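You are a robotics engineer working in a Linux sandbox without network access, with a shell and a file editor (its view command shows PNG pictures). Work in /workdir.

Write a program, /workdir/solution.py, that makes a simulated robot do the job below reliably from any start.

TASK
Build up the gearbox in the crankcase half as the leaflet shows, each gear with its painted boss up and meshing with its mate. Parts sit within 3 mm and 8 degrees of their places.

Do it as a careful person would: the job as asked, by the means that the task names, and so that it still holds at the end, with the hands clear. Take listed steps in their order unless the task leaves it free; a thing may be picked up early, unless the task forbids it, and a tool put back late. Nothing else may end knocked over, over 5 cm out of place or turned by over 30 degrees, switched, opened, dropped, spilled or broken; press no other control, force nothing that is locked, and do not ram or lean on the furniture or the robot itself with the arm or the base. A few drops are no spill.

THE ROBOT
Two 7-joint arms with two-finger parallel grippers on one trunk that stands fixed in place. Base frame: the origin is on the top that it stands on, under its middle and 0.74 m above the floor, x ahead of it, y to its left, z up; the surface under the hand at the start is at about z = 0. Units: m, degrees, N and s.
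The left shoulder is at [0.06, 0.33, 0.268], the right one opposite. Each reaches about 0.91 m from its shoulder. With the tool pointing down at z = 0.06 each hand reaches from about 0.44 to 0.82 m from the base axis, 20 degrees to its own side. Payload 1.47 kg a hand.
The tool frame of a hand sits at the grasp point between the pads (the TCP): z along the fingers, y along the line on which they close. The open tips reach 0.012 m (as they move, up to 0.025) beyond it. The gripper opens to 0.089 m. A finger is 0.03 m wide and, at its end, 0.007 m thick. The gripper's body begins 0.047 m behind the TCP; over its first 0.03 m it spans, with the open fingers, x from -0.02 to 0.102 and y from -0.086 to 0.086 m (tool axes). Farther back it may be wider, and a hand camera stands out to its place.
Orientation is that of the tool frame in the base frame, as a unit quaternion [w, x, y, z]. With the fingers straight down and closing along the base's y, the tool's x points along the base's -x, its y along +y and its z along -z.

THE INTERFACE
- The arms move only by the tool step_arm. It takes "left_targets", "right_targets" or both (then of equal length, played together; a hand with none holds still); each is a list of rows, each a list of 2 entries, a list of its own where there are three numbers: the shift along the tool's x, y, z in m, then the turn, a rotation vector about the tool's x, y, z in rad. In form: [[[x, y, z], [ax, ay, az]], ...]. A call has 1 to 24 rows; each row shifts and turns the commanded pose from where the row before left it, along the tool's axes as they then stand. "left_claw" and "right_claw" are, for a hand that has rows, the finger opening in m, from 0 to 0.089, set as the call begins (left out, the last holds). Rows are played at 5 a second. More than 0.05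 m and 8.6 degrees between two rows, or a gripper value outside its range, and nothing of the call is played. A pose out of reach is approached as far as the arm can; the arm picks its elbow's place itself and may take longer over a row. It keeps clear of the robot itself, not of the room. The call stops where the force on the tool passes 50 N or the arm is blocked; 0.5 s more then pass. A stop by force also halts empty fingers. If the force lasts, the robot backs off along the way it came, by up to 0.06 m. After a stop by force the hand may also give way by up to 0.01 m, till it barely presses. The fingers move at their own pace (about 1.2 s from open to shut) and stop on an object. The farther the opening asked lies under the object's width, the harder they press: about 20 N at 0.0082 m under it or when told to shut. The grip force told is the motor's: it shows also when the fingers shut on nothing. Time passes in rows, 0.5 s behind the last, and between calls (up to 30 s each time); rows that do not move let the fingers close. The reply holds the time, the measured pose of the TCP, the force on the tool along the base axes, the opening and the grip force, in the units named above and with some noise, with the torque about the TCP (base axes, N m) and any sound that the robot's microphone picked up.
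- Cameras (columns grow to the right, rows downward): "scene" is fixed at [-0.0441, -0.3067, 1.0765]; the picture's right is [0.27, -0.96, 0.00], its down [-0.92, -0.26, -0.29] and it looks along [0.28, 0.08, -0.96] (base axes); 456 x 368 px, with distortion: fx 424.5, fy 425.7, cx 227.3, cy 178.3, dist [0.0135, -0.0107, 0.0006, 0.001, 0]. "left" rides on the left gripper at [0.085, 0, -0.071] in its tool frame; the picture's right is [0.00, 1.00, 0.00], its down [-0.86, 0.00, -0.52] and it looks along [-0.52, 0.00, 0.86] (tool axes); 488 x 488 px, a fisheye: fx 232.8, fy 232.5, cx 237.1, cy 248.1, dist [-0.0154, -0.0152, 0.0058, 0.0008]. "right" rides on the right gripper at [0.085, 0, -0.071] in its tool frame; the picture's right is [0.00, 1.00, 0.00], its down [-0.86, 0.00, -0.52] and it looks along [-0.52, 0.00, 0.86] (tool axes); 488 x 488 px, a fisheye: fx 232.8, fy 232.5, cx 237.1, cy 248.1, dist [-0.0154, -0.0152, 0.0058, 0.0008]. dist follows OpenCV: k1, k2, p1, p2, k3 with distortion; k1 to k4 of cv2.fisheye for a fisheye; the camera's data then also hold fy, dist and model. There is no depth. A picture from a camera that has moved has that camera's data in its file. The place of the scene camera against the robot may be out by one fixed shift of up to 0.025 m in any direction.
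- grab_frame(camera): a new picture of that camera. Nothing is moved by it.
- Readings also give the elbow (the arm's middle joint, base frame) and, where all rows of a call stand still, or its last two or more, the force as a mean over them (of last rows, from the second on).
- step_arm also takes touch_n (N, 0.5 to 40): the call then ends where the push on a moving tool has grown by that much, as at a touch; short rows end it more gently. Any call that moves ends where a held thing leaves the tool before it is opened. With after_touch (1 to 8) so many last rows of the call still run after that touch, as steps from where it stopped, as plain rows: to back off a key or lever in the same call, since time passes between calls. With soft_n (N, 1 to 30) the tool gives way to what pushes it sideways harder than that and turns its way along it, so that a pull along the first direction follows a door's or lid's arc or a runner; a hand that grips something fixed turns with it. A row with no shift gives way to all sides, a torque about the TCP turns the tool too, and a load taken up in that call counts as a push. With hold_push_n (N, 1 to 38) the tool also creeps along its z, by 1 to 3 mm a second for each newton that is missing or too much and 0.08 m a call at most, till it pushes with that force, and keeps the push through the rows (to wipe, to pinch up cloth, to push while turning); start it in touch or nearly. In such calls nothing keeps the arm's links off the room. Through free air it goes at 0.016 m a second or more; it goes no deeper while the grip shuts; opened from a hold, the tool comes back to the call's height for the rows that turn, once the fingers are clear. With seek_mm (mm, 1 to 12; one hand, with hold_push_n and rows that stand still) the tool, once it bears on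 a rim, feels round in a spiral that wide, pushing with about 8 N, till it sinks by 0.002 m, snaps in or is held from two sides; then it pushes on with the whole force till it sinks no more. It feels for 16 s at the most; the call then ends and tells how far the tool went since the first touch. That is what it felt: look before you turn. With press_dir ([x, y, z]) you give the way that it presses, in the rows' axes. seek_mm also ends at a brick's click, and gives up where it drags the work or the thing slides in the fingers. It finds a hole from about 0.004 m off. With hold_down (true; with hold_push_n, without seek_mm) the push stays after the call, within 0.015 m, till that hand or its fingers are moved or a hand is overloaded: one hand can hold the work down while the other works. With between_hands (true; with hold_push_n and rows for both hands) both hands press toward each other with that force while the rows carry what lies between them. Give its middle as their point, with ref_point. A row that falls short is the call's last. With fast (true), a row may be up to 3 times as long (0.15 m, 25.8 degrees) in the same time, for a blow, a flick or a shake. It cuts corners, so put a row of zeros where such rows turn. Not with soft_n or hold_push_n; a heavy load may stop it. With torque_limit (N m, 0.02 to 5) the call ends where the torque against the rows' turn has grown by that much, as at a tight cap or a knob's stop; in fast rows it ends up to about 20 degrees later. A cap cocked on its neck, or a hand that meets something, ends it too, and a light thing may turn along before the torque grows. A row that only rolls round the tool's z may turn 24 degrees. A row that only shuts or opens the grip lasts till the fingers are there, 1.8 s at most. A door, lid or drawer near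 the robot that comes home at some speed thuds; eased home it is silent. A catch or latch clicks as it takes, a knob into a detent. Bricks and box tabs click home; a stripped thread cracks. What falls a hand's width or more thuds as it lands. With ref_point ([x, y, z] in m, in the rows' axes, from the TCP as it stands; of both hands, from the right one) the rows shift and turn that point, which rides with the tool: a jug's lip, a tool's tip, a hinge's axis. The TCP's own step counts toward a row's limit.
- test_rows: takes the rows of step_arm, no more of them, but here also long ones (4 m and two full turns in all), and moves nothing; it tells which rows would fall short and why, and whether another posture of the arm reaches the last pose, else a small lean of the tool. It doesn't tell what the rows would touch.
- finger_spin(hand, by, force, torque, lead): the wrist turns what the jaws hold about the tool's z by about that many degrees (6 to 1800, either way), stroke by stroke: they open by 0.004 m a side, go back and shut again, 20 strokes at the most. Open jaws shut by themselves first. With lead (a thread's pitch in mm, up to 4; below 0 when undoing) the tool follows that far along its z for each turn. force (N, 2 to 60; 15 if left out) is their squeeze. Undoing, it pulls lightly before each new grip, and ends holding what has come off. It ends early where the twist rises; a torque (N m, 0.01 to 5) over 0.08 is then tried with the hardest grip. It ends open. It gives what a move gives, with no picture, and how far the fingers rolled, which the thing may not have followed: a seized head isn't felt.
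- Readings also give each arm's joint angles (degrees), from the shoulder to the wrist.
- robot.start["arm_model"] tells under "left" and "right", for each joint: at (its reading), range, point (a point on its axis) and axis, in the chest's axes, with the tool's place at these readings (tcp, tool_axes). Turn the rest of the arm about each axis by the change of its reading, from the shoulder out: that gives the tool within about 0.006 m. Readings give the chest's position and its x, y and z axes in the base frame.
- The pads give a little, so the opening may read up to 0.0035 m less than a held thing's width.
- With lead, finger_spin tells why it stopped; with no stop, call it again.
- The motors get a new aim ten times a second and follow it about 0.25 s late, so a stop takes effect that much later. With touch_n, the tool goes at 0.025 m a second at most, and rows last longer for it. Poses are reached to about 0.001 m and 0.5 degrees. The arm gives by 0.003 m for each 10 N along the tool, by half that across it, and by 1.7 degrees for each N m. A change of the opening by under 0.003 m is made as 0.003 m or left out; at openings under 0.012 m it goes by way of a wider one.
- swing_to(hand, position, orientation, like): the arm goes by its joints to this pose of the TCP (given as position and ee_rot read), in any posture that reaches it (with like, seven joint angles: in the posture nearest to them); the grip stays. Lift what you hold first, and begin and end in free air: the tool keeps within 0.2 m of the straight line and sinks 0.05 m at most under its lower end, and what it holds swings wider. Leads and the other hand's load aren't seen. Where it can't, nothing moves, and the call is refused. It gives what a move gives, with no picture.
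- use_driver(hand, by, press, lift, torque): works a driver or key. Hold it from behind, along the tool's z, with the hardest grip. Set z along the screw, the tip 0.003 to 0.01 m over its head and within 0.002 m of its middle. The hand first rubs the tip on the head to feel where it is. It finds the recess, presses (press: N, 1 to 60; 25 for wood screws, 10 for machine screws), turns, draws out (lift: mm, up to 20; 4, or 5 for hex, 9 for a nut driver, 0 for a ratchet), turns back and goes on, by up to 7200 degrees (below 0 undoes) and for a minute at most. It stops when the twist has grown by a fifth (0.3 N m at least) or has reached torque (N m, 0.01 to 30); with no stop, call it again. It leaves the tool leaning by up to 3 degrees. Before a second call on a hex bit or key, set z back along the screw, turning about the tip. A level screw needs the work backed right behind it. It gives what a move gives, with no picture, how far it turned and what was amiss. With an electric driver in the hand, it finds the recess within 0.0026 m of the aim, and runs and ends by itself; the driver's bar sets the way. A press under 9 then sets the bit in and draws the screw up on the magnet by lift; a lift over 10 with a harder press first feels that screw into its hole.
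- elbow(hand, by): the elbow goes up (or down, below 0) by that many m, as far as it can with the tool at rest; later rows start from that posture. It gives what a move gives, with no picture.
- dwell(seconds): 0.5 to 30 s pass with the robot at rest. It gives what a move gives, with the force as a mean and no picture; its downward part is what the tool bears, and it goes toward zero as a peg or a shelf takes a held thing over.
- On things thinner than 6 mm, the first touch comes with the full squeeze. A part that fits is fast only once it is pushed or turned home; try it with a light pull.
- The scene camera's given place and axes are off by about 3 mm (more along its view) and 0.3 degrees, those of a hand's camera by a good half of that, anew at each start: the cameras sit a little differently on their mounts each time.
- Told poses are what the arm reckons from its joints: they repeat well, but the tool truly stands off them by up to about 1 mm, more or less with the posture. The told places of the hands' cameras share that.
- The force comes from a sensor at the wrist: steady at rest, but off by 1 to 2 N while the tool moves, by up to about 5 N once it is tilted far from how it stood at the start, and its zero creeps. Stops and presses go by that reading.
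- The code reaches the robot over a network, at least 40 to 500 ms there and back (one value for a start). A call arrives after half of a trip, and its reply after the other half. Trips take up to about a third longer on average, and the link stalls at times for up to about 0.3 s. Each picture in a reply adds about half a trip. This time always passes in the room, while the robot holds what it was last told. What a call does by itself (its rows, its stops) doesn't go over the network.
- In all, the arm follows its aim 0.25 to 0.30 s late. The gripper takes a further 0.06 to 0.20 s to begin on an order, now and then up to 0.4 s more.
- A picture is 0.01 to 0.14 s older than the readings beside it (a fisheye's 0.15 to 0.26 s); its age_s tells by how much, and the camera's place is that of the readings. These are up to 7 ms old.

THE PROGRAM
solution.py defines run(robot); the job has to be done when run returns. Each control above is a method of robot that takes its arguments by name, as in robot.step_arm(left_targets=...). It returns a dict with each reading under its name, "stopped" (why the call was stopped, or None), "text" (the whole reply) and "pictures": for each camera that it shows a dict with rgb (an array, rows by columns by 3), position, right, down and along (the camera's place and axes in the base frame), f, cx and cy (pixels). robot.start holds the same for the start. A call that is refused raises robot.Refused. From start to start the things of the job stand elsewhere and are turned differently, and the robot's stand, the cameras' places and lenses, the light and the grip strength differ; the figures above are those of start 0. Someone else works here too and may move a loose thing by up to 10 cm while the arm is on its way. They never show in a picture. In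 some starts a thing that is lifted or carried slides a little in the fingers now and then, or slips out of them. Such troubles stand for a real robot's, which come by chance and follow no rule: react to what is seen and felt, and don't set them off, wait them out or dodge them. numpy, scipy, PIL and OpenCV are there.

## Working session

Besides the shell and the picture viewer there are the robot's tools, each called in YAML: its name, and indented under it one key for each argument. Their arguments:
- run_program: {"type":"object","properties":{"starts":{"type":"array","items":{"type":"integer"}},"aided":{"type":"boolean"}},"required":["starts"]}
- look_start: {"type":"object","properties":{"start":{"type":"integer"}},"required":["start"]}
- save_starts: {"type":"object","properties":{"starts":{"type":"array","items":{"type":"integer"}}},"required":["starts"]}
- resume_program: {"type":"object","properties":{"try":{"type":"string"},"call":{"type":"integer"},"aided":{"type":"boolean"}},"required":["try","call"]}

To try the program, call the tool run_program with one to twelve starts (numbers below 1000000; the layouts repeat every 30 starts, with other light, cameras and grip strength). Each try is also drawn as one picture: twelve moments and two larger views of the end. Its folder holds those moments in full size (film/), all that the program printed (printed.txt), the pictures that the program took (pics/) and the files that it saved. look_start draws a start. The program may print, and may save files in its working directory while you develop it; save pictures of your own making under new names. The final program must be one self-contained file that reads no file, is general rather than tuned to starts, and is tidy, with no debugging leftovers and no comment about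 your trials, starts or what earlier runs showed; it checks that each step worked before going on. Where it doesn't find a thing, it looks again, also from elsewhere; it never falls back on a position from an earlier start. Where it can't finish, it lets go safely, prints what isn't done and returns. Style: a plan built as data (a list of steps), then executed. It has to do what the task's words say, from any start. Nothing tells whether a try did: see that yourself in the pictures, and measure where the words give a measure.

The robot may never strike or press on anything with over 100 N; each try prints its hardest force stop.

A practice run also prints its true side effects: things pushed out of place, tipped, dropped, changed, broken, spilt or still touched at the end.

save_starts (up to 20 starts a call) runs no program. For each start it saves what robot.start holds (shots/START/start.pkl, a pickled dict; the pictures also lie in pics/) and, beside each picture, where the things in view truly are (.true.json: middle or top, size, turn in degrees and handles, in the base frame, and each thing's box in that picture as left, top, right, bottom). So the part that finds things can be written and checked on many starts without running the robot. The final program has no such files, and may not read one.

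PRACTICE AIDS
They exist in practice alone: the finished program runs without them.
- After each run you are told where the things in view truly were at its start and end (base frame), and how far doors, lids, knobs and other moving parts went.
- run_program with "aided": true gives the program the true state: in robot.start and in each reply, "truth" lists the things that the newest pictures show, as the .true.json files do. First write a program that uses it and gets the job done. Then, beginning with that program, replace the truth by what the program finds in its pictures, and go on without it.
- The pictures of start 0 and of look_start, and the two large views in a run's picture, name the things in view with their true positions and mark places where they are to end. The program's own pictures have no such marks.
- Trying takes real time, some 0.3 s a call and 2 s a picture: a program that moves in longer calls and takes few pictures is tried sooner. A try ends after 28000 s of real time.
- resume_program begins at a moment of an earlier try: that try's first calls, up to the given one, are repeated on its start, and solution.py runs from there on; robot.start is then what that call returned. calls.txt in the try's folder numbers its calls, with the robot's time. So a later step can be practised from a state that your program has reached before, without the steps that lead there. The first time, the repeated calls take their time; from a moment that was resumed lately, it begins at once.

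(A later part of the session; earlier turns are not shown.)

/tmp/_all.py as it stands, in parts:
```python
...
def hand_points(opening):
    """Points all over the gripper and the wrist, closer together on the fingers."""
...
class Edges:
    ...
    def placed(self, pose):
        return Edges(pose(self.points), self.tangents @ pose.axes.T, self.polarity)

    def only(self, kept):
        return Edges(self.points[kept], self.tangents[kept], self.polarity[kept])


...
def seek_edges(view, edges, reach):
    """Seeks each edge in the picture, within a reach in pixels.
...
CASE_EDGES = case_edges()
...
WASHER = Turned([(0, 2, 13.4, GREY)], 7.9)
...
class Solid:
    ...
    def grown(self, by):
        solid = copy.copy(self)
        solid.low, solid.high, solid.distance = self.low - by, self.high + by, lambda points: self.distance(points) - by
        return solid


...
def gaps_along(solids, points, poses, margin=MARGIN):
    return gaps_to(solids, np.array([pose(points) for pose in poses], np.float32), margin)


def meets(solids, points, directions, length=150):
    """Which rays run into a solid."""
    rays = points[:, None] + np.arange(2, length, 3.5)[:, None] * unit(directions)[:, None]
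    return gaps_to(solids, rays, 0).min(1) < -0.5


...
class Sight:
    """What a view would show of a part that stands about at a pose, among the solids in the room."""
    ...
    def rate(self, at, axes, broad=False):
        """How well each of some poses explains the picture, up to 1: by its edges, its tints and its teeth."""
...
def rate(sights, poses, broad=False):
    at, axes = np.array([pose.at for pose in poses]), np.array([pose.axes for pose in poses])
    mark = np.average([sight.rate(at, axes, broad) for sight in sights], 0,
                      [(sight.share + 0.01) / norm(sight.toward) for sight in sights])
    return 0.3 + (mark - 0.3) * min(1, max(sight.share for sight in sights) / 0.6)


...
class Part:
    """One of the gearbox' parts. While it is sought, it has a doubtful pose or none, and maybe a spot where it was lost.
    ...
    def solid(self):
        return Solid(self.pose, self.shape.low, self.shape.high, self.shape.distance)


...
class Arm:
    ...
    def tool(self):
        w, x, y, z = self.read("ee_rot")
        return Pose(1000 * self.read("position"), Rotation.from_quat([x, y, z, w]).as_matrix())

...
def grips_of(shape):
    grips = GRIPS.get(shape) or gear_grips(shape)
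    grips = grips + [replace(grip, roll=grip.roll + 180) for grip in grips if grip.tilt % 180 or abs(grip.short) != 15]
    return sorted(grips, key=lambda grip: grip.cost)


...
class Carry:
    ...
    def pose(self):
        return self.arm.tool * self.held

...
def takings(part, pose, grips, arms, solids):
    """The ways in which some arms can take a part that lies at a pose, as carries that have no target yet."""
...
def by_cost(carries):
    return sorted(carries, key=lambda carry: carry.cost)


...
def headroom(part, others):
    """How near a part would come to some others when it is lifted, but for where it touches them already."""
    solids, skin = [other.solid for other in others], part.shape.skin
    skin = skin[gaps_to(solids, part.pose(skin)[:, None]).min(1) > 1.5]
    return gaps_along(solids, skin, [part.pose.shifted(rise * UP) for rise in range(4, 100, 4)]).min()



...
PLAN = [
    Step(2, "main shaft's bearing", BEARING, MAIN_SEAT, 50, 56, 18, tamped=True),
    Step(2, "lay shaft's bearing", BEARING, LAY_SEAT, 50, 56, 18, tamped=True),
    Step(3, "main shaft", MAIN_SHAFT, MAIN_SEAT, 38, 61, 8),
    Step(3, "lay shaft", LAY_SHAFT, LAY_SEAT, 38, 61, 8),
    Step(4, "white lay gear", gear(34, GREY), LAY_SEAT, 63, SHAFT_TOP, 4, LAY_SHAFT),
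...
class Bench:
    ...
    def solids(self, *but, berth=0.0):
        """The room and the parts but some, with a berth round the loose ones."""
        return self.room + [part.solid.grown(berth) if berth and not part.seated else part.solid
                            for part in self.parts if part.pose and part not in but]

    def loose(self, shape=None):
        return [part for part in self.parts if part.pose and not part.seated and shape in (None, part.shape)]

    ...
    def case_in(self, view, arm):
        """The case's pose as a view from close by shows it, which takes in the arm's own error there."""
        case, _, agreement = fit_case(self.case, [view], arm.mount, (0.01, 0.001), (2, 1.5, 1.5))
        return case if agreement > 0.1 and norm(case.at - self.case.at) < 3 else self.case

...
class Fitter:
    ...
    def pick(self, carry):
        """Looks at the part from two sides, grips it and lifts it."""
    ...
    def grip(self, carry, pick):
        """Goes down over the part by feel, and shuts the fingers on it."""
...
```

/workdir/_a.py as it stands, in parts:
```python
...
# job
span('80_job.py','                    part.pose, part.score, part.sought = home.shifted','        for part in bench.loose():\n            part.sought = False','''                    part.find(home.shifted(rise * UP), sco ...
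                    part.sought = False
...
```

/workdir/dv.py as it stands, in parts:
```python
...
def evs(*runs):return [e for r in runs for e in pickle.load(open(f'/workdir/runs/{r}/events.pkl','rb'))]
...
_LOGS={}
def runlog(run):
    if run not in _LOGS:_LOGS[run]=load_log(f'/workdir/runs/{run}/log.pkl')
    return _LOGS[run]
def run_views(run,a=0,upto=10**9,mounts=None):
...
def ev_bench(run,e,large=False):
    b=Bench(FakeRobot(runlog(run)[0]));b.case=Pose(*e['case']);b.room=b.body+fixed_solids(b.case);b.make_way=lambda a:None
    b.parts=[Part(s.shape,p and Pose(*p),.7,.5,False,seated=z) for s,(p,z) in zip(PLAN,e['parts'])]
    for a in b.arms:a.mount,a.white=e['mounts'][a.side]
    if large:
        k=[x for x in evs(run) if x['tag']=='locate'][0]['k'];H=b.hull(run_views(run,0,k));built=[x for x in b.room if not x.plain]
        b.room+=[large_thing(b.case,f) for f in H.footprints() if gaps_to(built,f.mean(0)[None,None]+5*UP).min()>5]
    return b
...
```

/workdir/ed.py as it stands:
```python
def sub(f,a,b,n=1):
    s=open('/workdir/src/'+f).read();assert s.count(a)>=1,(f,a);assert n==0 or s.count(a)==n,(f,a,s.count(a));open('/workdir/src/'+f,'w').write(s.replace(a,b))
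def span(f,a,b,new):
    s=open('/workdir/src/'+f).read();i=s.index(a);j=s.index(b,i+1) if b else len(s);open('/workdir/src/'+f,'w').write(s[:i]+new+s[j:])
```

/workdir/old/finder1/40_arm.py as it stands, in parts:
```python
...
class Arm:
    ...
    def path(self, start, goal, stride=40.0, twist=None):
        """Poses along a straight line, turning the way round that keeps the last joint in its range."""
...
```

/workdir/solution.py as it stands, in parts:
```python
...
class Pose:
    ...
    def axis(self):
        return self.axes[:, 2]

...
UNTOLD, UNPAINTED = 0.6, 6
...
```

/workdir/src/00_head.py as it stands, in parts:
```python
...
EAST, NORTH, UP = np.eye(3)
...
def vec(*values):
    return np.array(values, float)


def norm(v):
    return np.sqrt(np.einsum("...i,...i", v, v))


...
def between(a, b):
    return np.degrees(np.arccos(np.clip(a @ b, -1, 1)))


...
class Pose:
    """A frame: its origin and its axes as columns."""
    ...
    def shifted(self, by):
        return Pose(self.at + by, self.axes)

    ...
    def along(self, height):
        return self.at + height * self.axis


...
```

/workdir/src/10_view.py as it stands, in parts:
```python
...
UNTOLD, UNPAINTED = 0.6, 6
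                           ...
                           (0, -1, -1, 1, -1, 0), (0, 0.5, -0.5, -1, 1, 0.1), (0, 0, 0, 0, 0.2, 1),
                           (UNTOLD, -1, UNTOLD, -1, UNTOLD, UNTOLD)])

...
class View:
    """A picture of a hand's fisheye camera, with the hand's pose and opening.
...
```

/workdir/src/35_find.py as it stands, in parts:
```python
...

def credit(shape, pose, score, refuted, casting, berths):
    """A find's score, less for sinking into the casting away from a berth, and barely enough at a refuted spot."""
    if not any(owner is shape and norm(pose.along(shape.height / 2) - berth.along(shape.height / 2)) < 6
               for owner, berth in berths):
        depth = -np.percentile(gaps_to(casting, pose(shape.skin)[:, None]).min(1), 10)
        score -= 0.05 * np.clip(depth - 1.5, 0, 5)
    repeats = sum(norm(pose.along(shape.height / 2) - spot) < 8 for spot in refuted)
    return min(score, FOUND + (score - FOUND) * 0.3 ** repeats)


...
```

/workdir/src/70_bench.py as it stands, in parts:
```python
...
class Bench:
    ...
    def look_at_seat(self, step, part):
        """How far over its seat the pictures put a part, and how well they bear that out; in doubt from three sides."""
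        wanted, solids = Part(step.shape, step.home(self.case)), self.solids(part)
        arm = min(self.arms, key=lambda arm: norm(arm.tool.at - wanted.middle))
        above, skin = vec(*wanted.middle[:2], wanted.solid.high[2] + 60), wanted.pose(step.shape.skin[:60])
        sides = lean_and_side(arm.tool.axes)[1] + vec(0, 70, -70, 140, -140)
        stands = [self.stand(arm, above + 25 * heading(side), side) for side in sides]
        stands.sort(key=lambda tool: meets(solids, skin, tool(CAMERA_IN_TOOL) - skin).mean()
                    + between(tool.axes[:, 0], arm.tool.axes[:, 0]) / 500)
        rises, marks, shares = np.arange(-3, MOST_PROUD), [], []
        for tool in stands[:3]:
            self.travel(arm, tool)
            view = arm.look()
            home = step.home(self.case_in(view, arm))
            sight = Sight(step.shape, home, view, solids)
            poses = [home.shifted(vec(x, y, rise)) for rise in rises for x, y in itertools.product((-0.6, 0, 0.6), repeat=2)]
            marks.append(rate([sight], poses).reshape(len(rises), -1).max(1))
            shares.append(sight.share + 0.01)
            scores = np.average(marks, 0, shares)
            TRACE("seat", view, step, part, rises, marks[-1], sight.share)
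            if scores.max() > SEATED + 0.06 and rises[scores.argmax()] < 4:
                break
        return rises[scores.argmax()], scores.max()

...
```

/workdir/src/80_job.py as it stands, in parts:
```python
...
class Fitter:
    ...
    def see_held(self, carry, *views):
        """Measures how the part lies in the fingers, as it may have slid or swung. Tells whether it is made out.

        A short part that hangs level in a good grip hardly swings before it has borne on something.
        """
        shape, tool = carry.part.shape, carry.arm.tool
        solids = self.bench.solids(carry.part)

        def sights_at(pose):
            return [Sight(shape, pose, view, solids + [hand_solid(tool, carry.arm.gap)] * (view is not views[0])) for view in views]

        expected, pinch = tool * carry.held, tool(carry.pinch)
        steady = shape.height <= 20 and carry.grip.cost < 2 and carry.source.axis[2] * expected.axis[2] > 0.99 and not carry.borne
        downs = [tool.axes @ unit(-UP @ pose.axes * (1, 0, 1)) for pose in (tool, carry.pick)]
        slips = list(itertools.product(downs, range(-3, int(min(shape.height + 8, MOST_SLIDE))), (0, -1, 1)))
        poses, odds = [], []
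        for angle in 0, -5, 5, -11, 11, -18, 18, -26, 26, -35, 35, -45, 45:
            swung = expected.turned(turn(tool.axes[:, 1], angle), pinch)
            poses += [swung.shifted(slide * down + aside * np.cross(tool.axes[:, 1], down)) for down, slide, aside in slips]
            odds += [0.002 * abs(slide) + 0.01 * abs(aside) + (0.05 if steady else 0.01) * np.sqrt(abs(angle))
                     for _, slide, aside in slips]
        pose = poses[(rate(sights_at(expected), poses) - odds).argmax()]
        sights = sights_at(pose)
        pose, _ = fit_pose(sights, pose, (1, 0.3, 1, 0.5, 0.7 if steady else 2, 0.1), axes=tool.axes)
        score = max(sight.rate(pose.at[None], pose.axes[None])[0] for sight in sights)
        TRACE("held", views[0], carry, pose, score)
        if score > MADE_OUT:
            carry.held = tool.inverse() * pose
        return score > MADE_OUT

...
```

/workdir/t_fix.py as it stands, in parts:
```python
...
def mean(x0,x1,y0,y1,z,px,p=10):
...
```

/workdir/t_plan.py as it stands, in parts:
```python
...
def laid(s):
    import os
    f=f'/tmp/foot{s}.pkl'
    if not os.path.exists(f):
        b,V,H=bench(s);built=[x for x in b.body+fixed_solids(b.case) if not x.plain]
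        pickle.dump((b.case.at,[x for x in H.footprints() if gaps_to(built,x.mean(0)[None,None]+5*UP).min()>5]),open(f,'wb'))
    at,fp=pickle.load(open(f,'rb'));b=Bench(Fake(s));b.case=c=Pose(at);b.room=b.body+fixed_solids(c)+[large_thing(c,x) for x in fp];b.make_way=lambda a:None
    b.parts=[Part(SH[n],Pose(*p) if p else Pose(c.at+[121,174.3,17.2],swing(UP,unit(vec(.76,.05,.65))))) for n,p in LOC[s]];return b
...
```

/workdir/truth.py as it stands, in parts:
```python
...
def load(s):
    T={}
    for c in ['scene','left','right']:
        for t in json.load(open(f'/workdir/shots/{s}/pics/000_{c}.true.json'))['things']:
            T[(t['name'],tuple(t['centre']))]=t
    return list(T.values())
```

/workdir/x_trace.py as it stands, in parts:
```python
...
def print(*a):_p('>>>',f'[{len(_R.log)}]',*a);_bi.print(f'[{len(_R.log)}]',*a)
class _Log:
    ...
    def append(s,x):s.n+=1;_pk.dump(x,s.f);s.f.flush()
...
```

```bash
cd /workdir && export OMP_NUM_THREADS=1 OPENBLAS_NUM_THREADS=1 && python - <<'E'
from ed import *
sub('80_job.py','0.01 * abs(aside) + (0.05 if steady','0.03 * abs(aside) + (0.08 if steady')
E
python t_held.py 2>/dev/null | tail -22; cat > t_seat.py <<'E'
"seat ratings on logged views: with the part there, and on the last view of that seat before"
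from dv import *
import dv,os,collections
if not os.path.exists('seat.pkl'):
    D=[]
    for f in sorted(glob.glob('runs/02[5-9]*/events.pkl')+glob.glob('runs/03*/events.pkl')):
        run=f.split('/')[1]
        try:E=evs(run)
        except Exception:continue
        for e in E:
            if e['tag']=='seat':
                v=run_views(run,e['k'],e['k'],e['mounts'])[0]
                D.append((run,e,dict(picture=v.picture,tool=(v.tool.at,v.tool.axes),gap=v.gap,mount=v.mount,white=v.white,truth=v.truth,side=v.side)))
        start=runlog(run)[0];dv._LOGS.clear()
    pickle.dump((start,D),open('seat.pkl','wb'))
start,D=pickle.load(open('seat.pkl','rb'))
R=collections.defaultdict(list);N=collections.defaultdict(list)
def judge(b,st,v,side,part):
    home=st.home(b.case_in(v,b.arms[side=='right']));s=Sight(st.shape,home,v,b.solids(part));rises=np.arange(-3,25)
    poses=[home.shifted(vec(x,y,r)) for r in rises for x,y in itertools.product((-.6,0,.6),repeat=2)]
    m=rate([s],poses).reshape(len(rises),-1).max(1);return m.max(),rises[m.argmax()],s.share,m[:7].max()
for run,e,d in D[::int(sys.argv[1]) if len(sys.argv)>1 else 1]:
    dv._LOGS[run]=(start,[]);b=ev_bench(run,e);p=b.parts[e['i']];v=View(d['picture'],Pose(*d['tool']),d['gap'],d['mount'],d['white']);st=PLAN[e['step']]
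    mid=st.home(b.case).along(st.shape.height/2);ts=[norm(1000*vec(*t['centre'])-mid) for t in d['truth'] or [] if all(k in t['name'] for k in e['name'].split())]
    there=min(ts,default=99)<3 or e['name']=='dowel';r=judge(b,st,v,d['side'],p)
    (R if there else N)[st.name].append(r)
    if there and (r[0]<.5 or r[1]>2):print(run,e['k'],st.name,np.round(r,2))
    if there and e['step']<17:
        p.pose=st.home(b.case);nx=PLAN[e['step']+1];r=judge(b,nx,v,d['side'],None)
        if r[2]>.5:N[nx.name].append(r)
for st in PLAN:
    r=np.array(R[st.name]);n=np.array(N[st.name] or [(0,0,0,0)])
    print(f'{st.name:28s} there {len(r)} min {r[:,0].min():.2f} med {np.median(r[:,0]):.2f} rise {r[:,1].min():.0f}..{r[:,1].max():.0f} | absent {len(n)} max {n[:,0].max():.2f} (rise {n[n[:,0].argmax(),1]:.0f}) at home {n[:,3].max():.2f}')
E
python t_seat.py
```

```text
027_start0 126 lay shaft [ 0.6 -0.4  2.5] tilt 0.6 0 0.62 64 0 15
027_start10 315 blue main gear [ 0.1 -1.  -0.3] tilt 174.8 171 0.99 -2.4150537495614066 165 -27.90418881340754
027_start18 369 thrust washer [-1.  -0.2  0.7] tilt 0.4 5 0.6 0.9 45 0.9
027_start18 417 kick start spindle [ 0.8 -0.7  2.9] tilt 1.1 0 0.55 54 0 15
027_start6 557 oil strainer [ 1.6 -0.4 -1.2] tilt 12.5 4 0.7 19 25 3
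bearing              40 score min/med 0.58 0.65 xy,z,tilt mean [0.71 0.47 0.47] max [2.05 1.3  1.55]
main shaft           21 score min/med 0.49 0.6 xy,z,tilt mean [0.67 0.5  0.38] max [1.23 1.53 0.79]
lay shaft            20 score min/med 0.58 0.61 xy,z,tilt mean [0.73 0.53 0.44] max [1.56 2.49 0.9 ]
white lay gear       19 score min/med 0.79 0.85 xy,z,tilt mean [0.58 0.37 0.3 ] max [1.1  0.94 0.67]
red main gear        19 score min/med 0.62 0.67 xy,z,tilt mean [0.55 0.41 0.28] max [1.06 1.19 0.81]
red lay gear         19 score min/med 0.73 0.83 xy,z,tilt mean [0.59 0.39 0.39] max [1.11 1.45 1.23]
yellow main gear     19 score min/med 0.61 0.76 xy,z,tilt mean [0.58 0.42 0.51] max [1.5  0.98 2.26]
yellow lay gear      19 score min/med 0.65 0.72 xy,z,tilt mean [0.62 0.44 0.35] max [1.13 0.96 0.77]
blue main gear       20 score min/med 0.63 0.66 xy,z,tilt mean [0.72 0.51 0.53] max [1.76 1.28 3.83]
blue lay gear        19 score min/med 0.61 0.73 xy,z,tilt mean [0.57 0.48 0.42] max [1.09 1.27 0.98]
thrust washer        36 score min/med 0.57 0.71 xy,z,tilt mean [0.65 0.47 0.56] max [1.82 1.49 4.64]
shift drum           25 score min/med 0.51 0.56 xy,z,tilt mean [0.68 0.49 0.35] max [1.39 1.3  0.66]
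kick start spindle   24 score min/med 0.5 0.6 xy,z,tilt mean [0.79 0.85 0.62] max [1.66 2.9  2.41]
dowel                37 score min/med 0.52 0.65 xy,z,tilt mean [nan nan nan] max [nan nan nan]
oil strainer         21 score min/med 0.64 0.81 xy,z,tilt mean [0.77 0.47 0.91] max [1.7  1.29 8.55]
025_start2 468 near dowel [0.49 0.   0.72 0.49]
025_start3 458 near dowel [0.49 0.   0.72 0.49]
025_start8 418 near dowel [0.49 0.   0.72 0.49]
025_start9 174 main shaft [ 0.49 -1.    0.89  0.49]
025_start9 176 main shaft [0.46 0.   0.89 0.46]
025_start9 178 main shaft [ 0.5  -2.    0.89  0.5 ]
027_start0 402 near dowel [ 0.47 -1.    0.72  0.47]
027_start11 437 near dowel [0.48 1.   0.72 0.48]
027_start11 439 near dowel [ 0.46 -1.    0.72  0.46]
027_start12 166 main shaft [ 0.49 -2.    0.89  0.49]
027_start12 170 main shaft [0.43 0.   0.89 0.43]
027_start12 524 near dowel [ 0.49 -2.    0.72  0.49]
027_start12 526 near dowel [ 0.5  -1.    0.72  0.5 ]
027_start13 674 near dowel [0.49 0.   0.72 0.49]
027_start14 350 lay shaft's thrust washer [0.47 0.   0.76 0.47]
027_start14 436 near dowel [ 0.49 -2.    0.72  0.49]
027_start15 410 near dowel [0.49 0.   0.72 0.49]
027_start16 510 near dowel [ 0.49 -2.    0.72  0.49]
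027_start29 419 kick start spindle [0.6  3.   0.95 0.6 ]
027_start29 459 near dowel [ 0.49 -2.    0.72  0.49]
027_start6 542 near dowel [0.48 0.   0.72 0.48]
main shaft's bearing         there 20 min 0.64 med 0.68 rise -2..1 | absent 1 max 0.00 (rise 0) at home 0.00
lay shaft's bearing          there 20 min 0.65 med 0.72 rise -1..1 | absent 20 max 0.45 (rise -3) at home 0.45
main shaft                   there 26 min 0.43 med 0.54 rise -2..0 | absent 12 max 0.31 (rise 24) at home 0.30
lay shaft                    there 20 min 0.59 med 0.62 rise -2..1 | absent 24 max 0.44 (rise -3) at home 0.44
white lay gear               there 20 min 0.56 med 0.65 rise -3..2 | absent 20 max 0.39 (rise -3) at home 0.39
red main gear                there 19 min 0.67 med 0.73 rise -2..1 | absent 20 max 0.21 (rise -3) at home 0.21
red lay gear                 there 19 min 0.59 med 0.71 rise -2..1 | absent 15 max 0.28 (rise -3) at home 0.28
yellow main gear             there 19 min 0.75 med 0.80 rise -1..2 | absent 19 max 0.02 (rise 0) at home 0.02
yellow lay gear              there 19 min 0.70 med 0.78 rise -2..1 | absent 16 max 0.15 (rise 1) at home 0.15
blue main gear               there 19 min 0.72 med 0.79 rise -2..0 | absent 22 max 0.18 (rise 0) at home 0.18
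blue lay gear                there 19 min 0.71 med 0.76 rise -1..1 | absent 17 max 0.00 (rise 18) at home -0.05
main shaft's thrust washer   there 19 min 0.56 med 0.61 rise -1..1 | absent 19 max 0.36 (rise 14) at home 0.06
lay shaft's thrust washer    there 19 min 0.47 med 0.54 rise -1..2 | absent 23 max 0.37 (rise 18) at home 0.03
shift drum                   there 19 min 0.56 med 0.56 rise -1..1 | absent 16 max 0.41 (rise 4) at home 0.41
kick start spindle           there 19 min 0.55 med 0.60 rise -1..3 | absent 18 max 0.34 (rise -3) at home 0.34
far dowel                    there 19 min 0.52 med 0.55 rise -3..0 | absent 7 max 0.46 (rise -3) at home 0.46
near dowel                   there 36 min 0.46 med 0.51 rise -2..1 | absent 1 max 0.00 (rise 0) at home 0.00
oil strainer                 there 18 min 0.59 med 0.65 rise -3..1 | absent 30 max 0.68 (rise -3) at home 0.68
```

```bash
cd /workdir && export OMP_NUM_THREADS=1 OPENBLAS_NUM_THREADS=1 && python - <<'E'
from ed import *
sub('10_view.py','(UNTOLD, -1, UNTOLD, -1, UNTOLD, UNTOLD)','(UNTOLD, -0.3, UNTOLD, -0.3, UNTOLD, UNTOLD)')
E
cat > _a.py <<'E'
from dv import *
import dv,collections
start,D=pickle.load(open('seat.pkl','rb'))
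R=collections.defaultdict(list)
def bare(b,st,v,side,part):
    case=b.case_in(v,b.arms[side=='right']);w=Part(st.shape,st.home(case));edges=CASE_EDGES.placed(case);to=v.pose.at-edges.points
    hid=meets([w.solid.grown(-.5)],edges.points,to)&~meets(b.solids(part),edges.points+UP,to)
    if hid.sum()<3:return (np.nan,0,0)
    o,_,c=seek_edges(v,edges.only(hid),1.5)
    home=w.pose;s=Sight(st.shape,home,v,b.solids(part));rises=np.arange(-3,4)
    m=rate([s],[home.shifted(vec(x,y,r)) for r in rises for x,y in itertools.product((-.6,0,.6),repeat=2)]).max()
    return np.mean(c*(abs(o)<.8)),hid.sum(),m
for run,e,d in D:
    if e['step']<13:continue
    dv._LOGS[run]=(start,[]);b=ev_bench(run,e);p=b.parts[e['i']];v=View(d['picture'],Pose(*d['tool']),d['gap'],d['mount'],d['white']);st=PLAN[e['step']]
    R[st.name,1].append(bare(b,st,v,d['side'],p));p.pose=st.home(b.case)
    for nx in PLAN[e['step']+1:]:
        if Sight(nx.shape,nx.home(b.case),v,b.solids()).share>.5:R[nx.name,0].append(bare(b,nx,v,d['side'],None))
for k in sorted(R):r=np.array(R[k]);print(k,len(r),'bare',np.nanpercentile(r[:,0],[0,10,50,90,100]),'n',np.percentile(r[:,1],[0,50]),'score',np.percentile(r[:,2],[0,10,50,90,100]))
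E
python _a.py
```

```text
('far dowel', 0) 26 bare [0.33 0.58 1.   1.   1.  ] n [4. 6.] score [0.31 0.38 0.43 0.46 0.47]
('far dowel', 1) 19 bare [0.   0.   0.25 0.5  0.6 ] n [4. 5.] score [0.52 0.53 0.55 0.57 0.57]
('kick start spindle', 0) 18 bare [0.9  0.91 0.94 0.99 1.  ] n [55. 56.] score [0.32 0.32 0.33 0.34 0.34]
('kick start spindle', 1) 19 bare [0.03 0.05 0.17 0.26 0.32] n [37. 38.] score [0.55 0.57 0.6  0.66 0.68]
('near dowel', 0) 33 bare [0.4  0.56 1.   1.   1.  ] n [4. 9.] score [0.35 0.36 0.39 0.46 0.52]
('near dowel', 1) 36 bare [0.   0.   0.12 0.61 0.67] n [4. 5.] score [0.46 0.49 0.51 0.58 0.59]
('oil strainer', 0) 35 bare [0.86 0.97 1.   1.   1.  ] n [19. 43.] score [0.17 0.41 0.48 0.53 0.68]
('oil strainer', 1) 18 bare [0.01 0.02 0.65 0.77 0.8 ] n [23. 23.] score [0.59 0.61 0.65 0.76 0.77]
('shift drum', 1) 19 bare [0.01 0.01 0.03 0.05 0.06] n [ 90. 104.] score [0.56 0.56 0.56 0.58 0.61]
```

```bash
cd /workdir && export OMP_NUM_THREADS=1 OPENBLAS_NUM_THREADS=1 && python - <<'E'
from ed import *
sub('70_bench.py','''                    + between(tool.axes[:, 0], arm.tool.axes[:, 0]) / 500)
''','''                    + between(tool.axes[:, 0], arm.tool.axes[:, 0]) / 500
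                    + (not step.shape.round) * (tool.axes[:, 0] @ wanted.pose.axes[:, 0]) ** 2)
''')
E
time python t_chg.py 027_start12 027_start13 027_start16 025_start7 025_start1 027_start10 027_start18| sed 's/  */ /g'
```

```text
027_start12 48 bearing 0.63 0.63 [-306. -118. 5.] t180 d2; 0.46 [-294. -113. 14.] t43 d15; 0.24 [ -0. -41. 53.] t0 d291
027_start12 387 thrust washer 0.54 0.54 [-25. -18. 49.] t90 d84; 0.53 [-25. -10. 49.] t90 d83; 0.51 [-2. 24. 49.] t90 d82
027_start13 144 main shaft 0.53 0.53 [49. 27. 67.] t93 d1; 0.41 [48. 31. 82.] t110 d15; 0.37 [83. 45. 65.] t81 d38
027_start13 208 main shaft 0.52 0.52 [47. 27. 67.] t93 d1; 0.37 [81. 46. 65.] t83 d38; 0.31 [47. 41. 50.] t90 d22
027_start13 562 dowel 0.57 0.57 [-113. -157. 22.] t0 dnan; 0.53 [95. 4. 41.] t90 dnan; 0.44 [ 89. -38. 54.] t65 dnan
027_start13 613 dowel 0.58 0.58 [-113. -157. 22.] t0 dnan; 0.49 [ 8. 39. 47.] t89 dnan; 0.44 [87. 9. 55.] t120 dnan
027_start16 190 red lay gear 0.61 0.61 [ 135. -328. 17.] t22 d1; 0.44 [ 135. -329. 8.] t0 d10; 0.38 [-0. 0. 64.] t0 d358
027_start16 381 thrust washer 0.62 0.62 [-24. -25. 51.] t92 d84; 0.59 [ 90. -46. 48.] t85 d130; 0.55 [ 86. -59. 49.] t95 d131
025_start7 263 blue lay gear 0.83 0.83 [ -10. -237. 20.] t0 d1; -0.08 [ 22. -25. 44.] t0 d215
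025_start7 427 dowel 0.70 0.70 [-191. -164. 5.] t90 dnan; 0.42 [90. 14. 46.] t25 dnan; 0.41 [ 92. -49. 47.] t42 dnan
025_start1 55 bearing 0.50 0.50 [-151. 53. 17.] t0 d1; 0.29 [ -16. -124. 53.] t90 d225; 0.28 [ -19. -129. 53.] t90 d228
025_start1 159 main shaft 0.60 0.60 [30. 35. 88.] t0 d1; 0.26 [33. 60. 50.] t90 d45; 0.24 [48. 28. 50.] t90 d43
027_start10 265 blue main gear 0.69 0.69 [-49. 55. 44.] t180 d2; 0.36 [-60. 62. 45.] t158 d13; 0.36 [-57. 68. 44.] t180 d16
027_start10 448 kick start spindle 0.64 0.64 [ 3. 278. 26.] t90 d0; 0.52 [-16. 272. 26.] t90 d20; 0.34 [ -8. -19. 70.] t90 d301
027_start10 497 kick start spindle 0.65 0.65 [ 24. 283. 26.] t90 d1; 0.52 [ 6. 276. 26.] t90 d20; 0.34 [ 0. -19. 70.] t90 d306
027_start18 75 bearing 0.66 0.67 [-0. -0. 56.] t0 d1; 0.66 [-317. -102. 5.] t180 d1; 0.47 [-308. -97. 13.] t40 d13
real	3m58.403s
user	6m52.921s
sys	0m1.428s
```

```bash
cd /workdir && export OMP_NUM_THREADS=1 OPENBLAS_NUM_THREADS=1 && python - <<'E'
from ed import *
span('35_find.py','def credit(','    if not any(owner is shape','''def credit(shape, pose, score, refuted, casting, berths):
    """A find's score, less for standing on a thin edge or being sunk in the casting; barely enough at a refuted spot."""
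    score -= 0.15 * (shape.height < 3 and abs(pose.axis[2]) < 0.4)
''')
E
./build.sh x_trace.py && sed -n '/^    def recover/,/^    def advance/p' solution.py
./bk.sh draft8; cat t_plan.py | head -50
```

```text
    def recover(self, step):
        """Looks for the parts that are sought, ever more widely. Gives the step's part if that is at its seat."""
        bench, home = self.bench, step.home(self.bench.case)
        lost = [part for part in bench.parts if not part.pose and part.lost_at is not None]
        for part in lost:
            if part.shape is step.shape and norm((part.lost_at - home.at)[:2]) < 40:
                rise, score = bench.look_at_seat(step, part)
                if score > SEATED + 0.06 + 0.01 * rise:
                    part.find(home.shifted(rise * UP), score)
                    part.sought = False
                    return part
        for part in lost:
            spot, part.lost_at = part.lost_at, None
            if part.sought:
                bench.search_round(spot)
        if any(part.sought for part in lost) or not bench.loose(step.shape):
            bench.search_changes()
        if all(part.sought and part.refuted for part in bench.loose(step.shape)):
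            bench.search_all()
        for part in bench.loose():
            part.sought = False
        return None

    def advance(self, step):
from t_loc import *
LOC=pickle.load(open('loc.pkl','rb'))
def laid(s):
    import os
    f=f'/tmp/foot{s}.pkl'
    if not os.path.exists(f):
        b,V,H=bench(s);built=[x for x in b.body+fixed_solids(b.case) if not x.plain]
        pickle.dump((b.case.at,[x for x in H.footprints() if gaps_to(built,x.mean(0)[None,None]+5*UP).min()>5]),open(f,'wb'))
    at,fp=pickle.load(open(f,'rb'));b=Bench(Fake(s));b.case=c=Pose(at);b.room=b.body+fixed_solids(c)+[large_thing(c,x) for x in fp];b.make_way=lambda a:None
    b.parts=[Part(SH[n],Pose(*p) if p else Pose(c.at+[121,174.3,17.2],swing(UP,unit(vec(.76,.05,.65))))) for n,p in LOC[s]];return b
def work(s):
    t0=time.time();b=laid(s);c=b.case
    F=Fitter(b);o=[];arms=''
    for st in PLAN:
        for k in range(4):
            home=st.handed_in(c);keep=b.loose(st.shape)
            try:cy=F.choose(st.shape,home)
            except Setback as e:o.append(f'FAIL {st.name}');p=keep[0];p.pose=st.home(c);p.seated=True;break
            arms+=cy.arm.side[0];seat=cy.target is home;g=cy.grip
            if not seat or cy.cost>6 or g.tilt:o.append(f"{st.name}{'' if seat else ' ASIDE '+NM[cy.part.shape]+str((cy.target.at-c.at).round()[:2])} {cy.arm.side[0]} {cy.cost:.1f} g{g.height},{g.tilt},{g.roll}")
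            cy.part.pose=st.home(c) if seat else cy.target;cy.part.seated=seat
            if seat:break
        else:o.append('LOOP')
    return f'{s} {time.time()-t0:.0f}s {arms} '+'; '.join(o)
if __name__=='__main__':
    from multiprocessing import Pool
    for r in Pool(2).map(work,list(map(int,sys.argv[1:])) or range(30),1):print(r)
```

```bash
cd /workdir && export OMP_NUM_THREADS=1 OPENBLAS_NUM_THREADS=1 && time python t_plan.py | sed 's/  */ /g; s/kick start //g; s/thrust //g; s/ shaft.s / /g' | cut -c1-330
```

```text
0 23s rrrrrrrrrrrrrrrrrr lay bearing r 3.7 g3,15,0; near dowel r 5.8 g9.8,15,0
1 32s llllrlrlrlrrlrllrrr lay bearing l 3.6 g3,15,0; lay washer ASIDE shift drum[ 4. 283.] l 6.3 g48,0,0; near dowel r 6.3 g9.8,15,0; oil strainer r 5.6 g19,25,0
2 28s rlllrlrlrlrllllllrr main shaft l 6.0 g64,0,0; lay washer ASIDE shift drum[ 19. 193.] l 6.1 g48,0,0; spindle l 5.5 g54,60,0
3 36s rlllrlrlrlrlrlllrr lay washer r 6.8 g0.9,45,180; oil strainer r 5.6 g19,25,0
4 27s llllrllrlrlrrrrlrrr red main gear ASIDE shift drum[-176. 140.] l 8.6 g34,90,180; shift drum r 4.9 g42,60,0; near dowel r 8.0 g9.5,30,0; oil strainer r 5.8 g19,25,0
5 29s llllllrlrlrllllrlll lay bearing l 3.9 g3,15,0; lay washer ASIDE spindle[ -11. -212.] l 7.3 g54,0,0
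6 29s rlllrlrlrlrlllllrrr lay bearing l 5.0 g3,15,0; lay washer ASIDE spindle[ 4. 208.] l 7.0 g54,0,0; near dowel r 5.6 g9.8,15,0; oil strainer r 5.6 g19,25,0
7 37s rllllllrlrlrlllrrlr lay bearing l 6.5 g3,15,0; red main gear ASIDE spindle[-175. -77.] l 8.9 g19,90,180; spindle r 7.3 g54,90,180; far dowel r 3.9 g9.8,15,180; near dowel l 9.8 g12.5,90,180
8 28s llllrlrlrlrlllllrrr lay bearing l 4.2 g3,15,0; lay washer ASIDE shift drum[ 4. 208.] l 9.3 g48,0,0
9 24s lrllrlrlrllrlllrrrr blue main gear ASIDE spindle[ 48. 213.] l 5.8 g19,90,0; spindle r 5.3 g54,60,0; near dowel r 6.0 g9.8,15,0
10 36s llllrlrlrlrlllllrrr lay bearing l 4.0 g3,15,0; lay washer ASIDE spindle[ 4. 208.] l 6.9 g54,0,0; oil strainer r 5.6 g19,25,0
11 30s llllrlrlrlrlllllrlr lay washer ASIDE shift drum[ 4. 193.] l 6.0 g48,0,0
12 35s llllrlrlrlrllrllrlr lay bearing l 3.8 g3,15,0; lay washer ASIDE shift drum[ 4. 268.] l 6.2 g48,0,0; oil strainer r 5.6 g19,25,0
13 25s llrrrrrrrlrrrlrrrr 
14 29s llllrlrlrlrlllllrrr lay washer ASIDE shift drum[ 4. 193.] l 6.2 g48,0,0
15 23s rlllrlrlrlrllllrrr lay bearing l 4.1 g3,15,0
16 29s llllrlrlrlrlllllrrr main bearing l 4.3 g3,15,0; lay bearing l 4.1 g3,15,0; lay washer ASIDE shift drum[ 4. 193.] l 6.0 g48,0,0; spindle l 5.8 g54,90,180
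17 23s rlllrlrlrlrlrlllrr 
18 28s rlllrlrlrlrrllllrrr lay washer ASIDE shift drum[ 4. 193.] l 6.7 g48,0,0; far dowel r 4.1 g9.8,15,0; near dowel r 7.8 g9.8,15,0; oil strainer r 5.6 g19,25,0
19 24s rlllrlrlrlrllllllrr main bearing r 3.5 g3,15,0; lay bearing l 4.8 g3,15,0; lay washer ASIDE spindle[ 4. 298.] l 6.3 g54,0,0
20 17s rlllrlrlrlrllllrrr main bearing r 5.0 g2.6,30,0; lay bearing l 5.9 g2.6,30,0; near dowel r 6.1 g9.8,15,0
21 20s llllrlrlrlrllllrrr lay bearing l 4.4 g3,15,0; main shaft l 4.2 g48,45,0
22 27s llllllrlrlrllllllrr lay bearing l 4.2 g3,15,0; lay washer ASIDE shift drum[ 4. 253.] l 6.3 g48,0,0; near dowel r 8.7 g12.5,90,180
23 19s llllrlrlrlrlllllrr lay bearing l 3.8 g3,15,0; spindle l 5.7 g54,90,180; far dowel l 4.0 g9.8,15,0
24 27s llllllrlrlrllllllll lay bearing l 3.9 g3,15,0; lay washer ASIDE spindle[ 4. 313.] l 6.2 g54,0,0
25 24s lrllrlrlrlrllllrrr 
26 23s rllrrrrrrlrrrlrrrr 
27 24s lrllrlrlrlrllllrlr 
28 18s llllrlrlrlrrlllrrr lay bearing l 4.0 g3,15,0; far dowel r 4.4 g9.8,15,0; near dowel r 7.8 g9.8,15,0; oil strainer r 5.6 g19,25,0
29 37s rrllrlrlrllrllrlrrrr blue main gear ASIDE spindle[ 49. 269.] l 9.9 g19,90,0; main washer ASIDE shift drum[ 19. 193.] l 5.8 g48,0,0; spindle r 5.4 g54,60,0; near dowel r 5.7 g9.8,15,0
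real	7m0.528s
user	12m55.887s
sys	0m32.113s
```

```bash
cd /workdir && export OMP_NUM_THREADS=1 OPENBLAS_NUM_THREADS=1 && cat > _a.py <<'E'
from t_plan import *
for s in (1,2,3,5,6,8,10,11,12,14,16,18,19,22,24,29):
    b=laid(s);c=b.case
    for st in PLAN[:11]:q=b.loose(st.shape)[0];q.pose=st.home(c);q.seated=True
    for p in b.loose(WASHER):
        o=min([q for q in b.loose() if q.shape is not WASHER],key=lambda q:norm((q.middle-p.middle)[:2]))
        if norm((o.middle-p.middle)[:2])>70:continue
        out=f'{s} {NM[o.shape][:7]} {(o.middle-p.middle).round()} room {headroom(p,[o]):.1f}'
        for berth in 0,1,2:
            T=by_cost(takings(p,p.pose,grips_of(WASHER),b.arms,b.solids(p,berth=berth)))
            if T:t=T[0];out+=f' | {t.cost:.1f} h{t.grip.height},{t.grip.tilt},{t.grip.short} gap {gaps_along([o.solid],hand_points(t.grip.opening),[t.pick.shifted(z*UP) for z in(0,10,25,60)]).min():.1f}'
        print(out)
E
python _a.py
```

```text
1 shift d [ 25. -36.  37.] room 10.0 | 2.7 h-5.5,0,15 gap 4.9 | 3.0 h-5.5,0,15 gap 4.9 | 3.4 h-5.5,0,15 gap 4.9
1 shift d [25. 24. 37.] room 5.2 | 4.7 h-5,0,6 gap 2.2 | 5.4 h-5,0,6 gap 2.2 | 5.8 h-5,0,6 gap 4.8
2 shift d [ 23. -54.  37.] room 10.0 | 1.4 h-5.5,0,15 gap 8.3 | 1.4 h-5.5,0,15 gap 8.3 | 1.5 h-5.5,0,15 gap 9.0
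2 shift d [23.  6. 37.] room -5.9 | 11.5 h0.9,0,3 gap 1.0
3 shift d [50. 18. 37.] room 10.0 | 3.8 h-5.5,0,15 gap 6.8 | 4.0 h-5.5,0,15 gap 6.8 | 4.2 h-5.5,0,15 gap 6.8
3 kick st [37. 33. 35.] room 10.0 | 5.3 h0.9,45,0.9 gap 10.0 | 5.3 h0.9,45,0.9 gap 10.0 | 5.4 h0.9,45,0.9 gap 10.0
5 kick st [ 35. -51.  35.] room 10.0 | 2.2 h-5.5,0,15 gap 10.0 | 2.2 h-5.5,0,15 gap 10.0 | 2.2 h-5.5,0,15 gap 10.0
5 kick st [35.  9. 35.] room 9.4 | 6.4 h-5,0,6 gap 2.5 | 7.0 h-5,0,6 gap 2.5 | 10.4 h0.9,0,3 gap 10.0
6 kick st [ 1. 42. 43.] room 10.0 | 1.3 h-5.5,0,15 gap 9.2 | 1.3 h-5.5,0,15 gap 9.2 | 1.4 h-5.5,0,15 gap 9.2
6 kick st [  2. -21.  43.] room -3.5 | 4.6 h-5,0,6 gap 3.1 | 5.1 h-5,0,6 gap 3.1 | 5.7 h-5,0,6 gap 3.1
8 shift d [19.  9. 37.] room -9.1 | 12.6 h0.9,0,3 gap 1.0
10 kick st [25.  9. 35.] room 0.0 | 10.4 h0.9,0,3 gap 6.3 | 10.5 h0.9,0,3 gap 9.1 | 10.5 h0.9,0,3 gap 9.1
11 shift d [24. 57. 37.] room 10.0 | 1.0 h-5.5,0,15 gap 10.0 | 1.0 h-5.5,0,15 gap 10.0 | 1.0 h-5.5,0,15 gap 10.0
11 shift d [24. -3. 37.] room -5.2 | 11.4 h0.9,0,3 gap 1.0
12 shift d [40. -6. 37.] room 10.0 | 9.8 h0.9,0,3 gap 5.0 | 10.1 h0.9,0,3 gap 5.0 | 10.2 h0.9,0,3 gap 10.0
14 shift d [25. -5. 37.] room -4.2 | 11.5 h0.9,0,3 gap 1.0
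14 shift d [25. 55. 37.] room 10.0 | 1.1 h-5.5,0,15 gap 10.0 | 1.1 h-5.5,0,15 gap 10.0 | 1.1 h-5.5,0,15 gap 10.0
16 shift d [29. 54. 37.] room 10.0 | 1.0 h-5.5,0,15 gap 9.0 | 1.1 h-5.5,0,15 gap 10.0 | 1.1 h-5.5,0,15 gap 10.0
16 shift d [29. -6. 37.] room -0.2 | 10.6 h0.9,0,3 gap 3.9 | 11.0 h0.9,0,3 gap 3.9 | 11.5 h0.9,0,3 gap 3.9
18 shift d [43.  5. 37.] room 10.0 | 8.3 h0.9,45,0.9 gap 1.1 | 10.1 h0.9,0,3 gap 8.0 | 10.2 h0.9,0,3 gap 8.0
19 kick st [18. 36. 35.] room 10.0 | 1.3 h-5.5,0,15 gap 9.1 | 1.3 h-5.5,0,15 gap 9.1 | 1.4 h-5.5,0,15 gap 9.1
19 kick st [ 18. -24.  35.] room 3.4 | 3.1 h-5,0,6 gap 7.6 | 3.2 h-5,0,6 gap 7.6 | 3.3 h-5,0,6 gap 7.6
22 shift d [ 33. -14.  37.] room 5.9 | 10.8 h0.9,0,3 gap 6.2 | 10.9 h0.9,0,3 gap 6.2 | 11.0 h0.9,0,3 gap 8.8
24 kick st [23. 56. 35.] room 10.0 | 1.4 h-5.5,0,15 gap 10.0 | 1.4 h-5.5,0,15 gap 10.0 | 1.4 h-5.5,0,15 gap 10.0
24 kick st [23. -4. 35.] room -2.0 | 10.3 h0.9,20,1.5 gap 1.7 | 10.7 h0.9,0,3 gap 6.3 | 10.9 h0.9,0,3 gap 6.3
29 shift d [ 14. -40.  37.] room 10.0 | 1.7 h-5.5,0,15 gap 4.7 | 2.0 h-5.5,0,15 gap 4.7 | 2.4 h-5.5,0,15 gap 4.7
29 shift d [14. 20. 37.] room -5.1 | 5.5 h-5,20,5 gap 0.8
```

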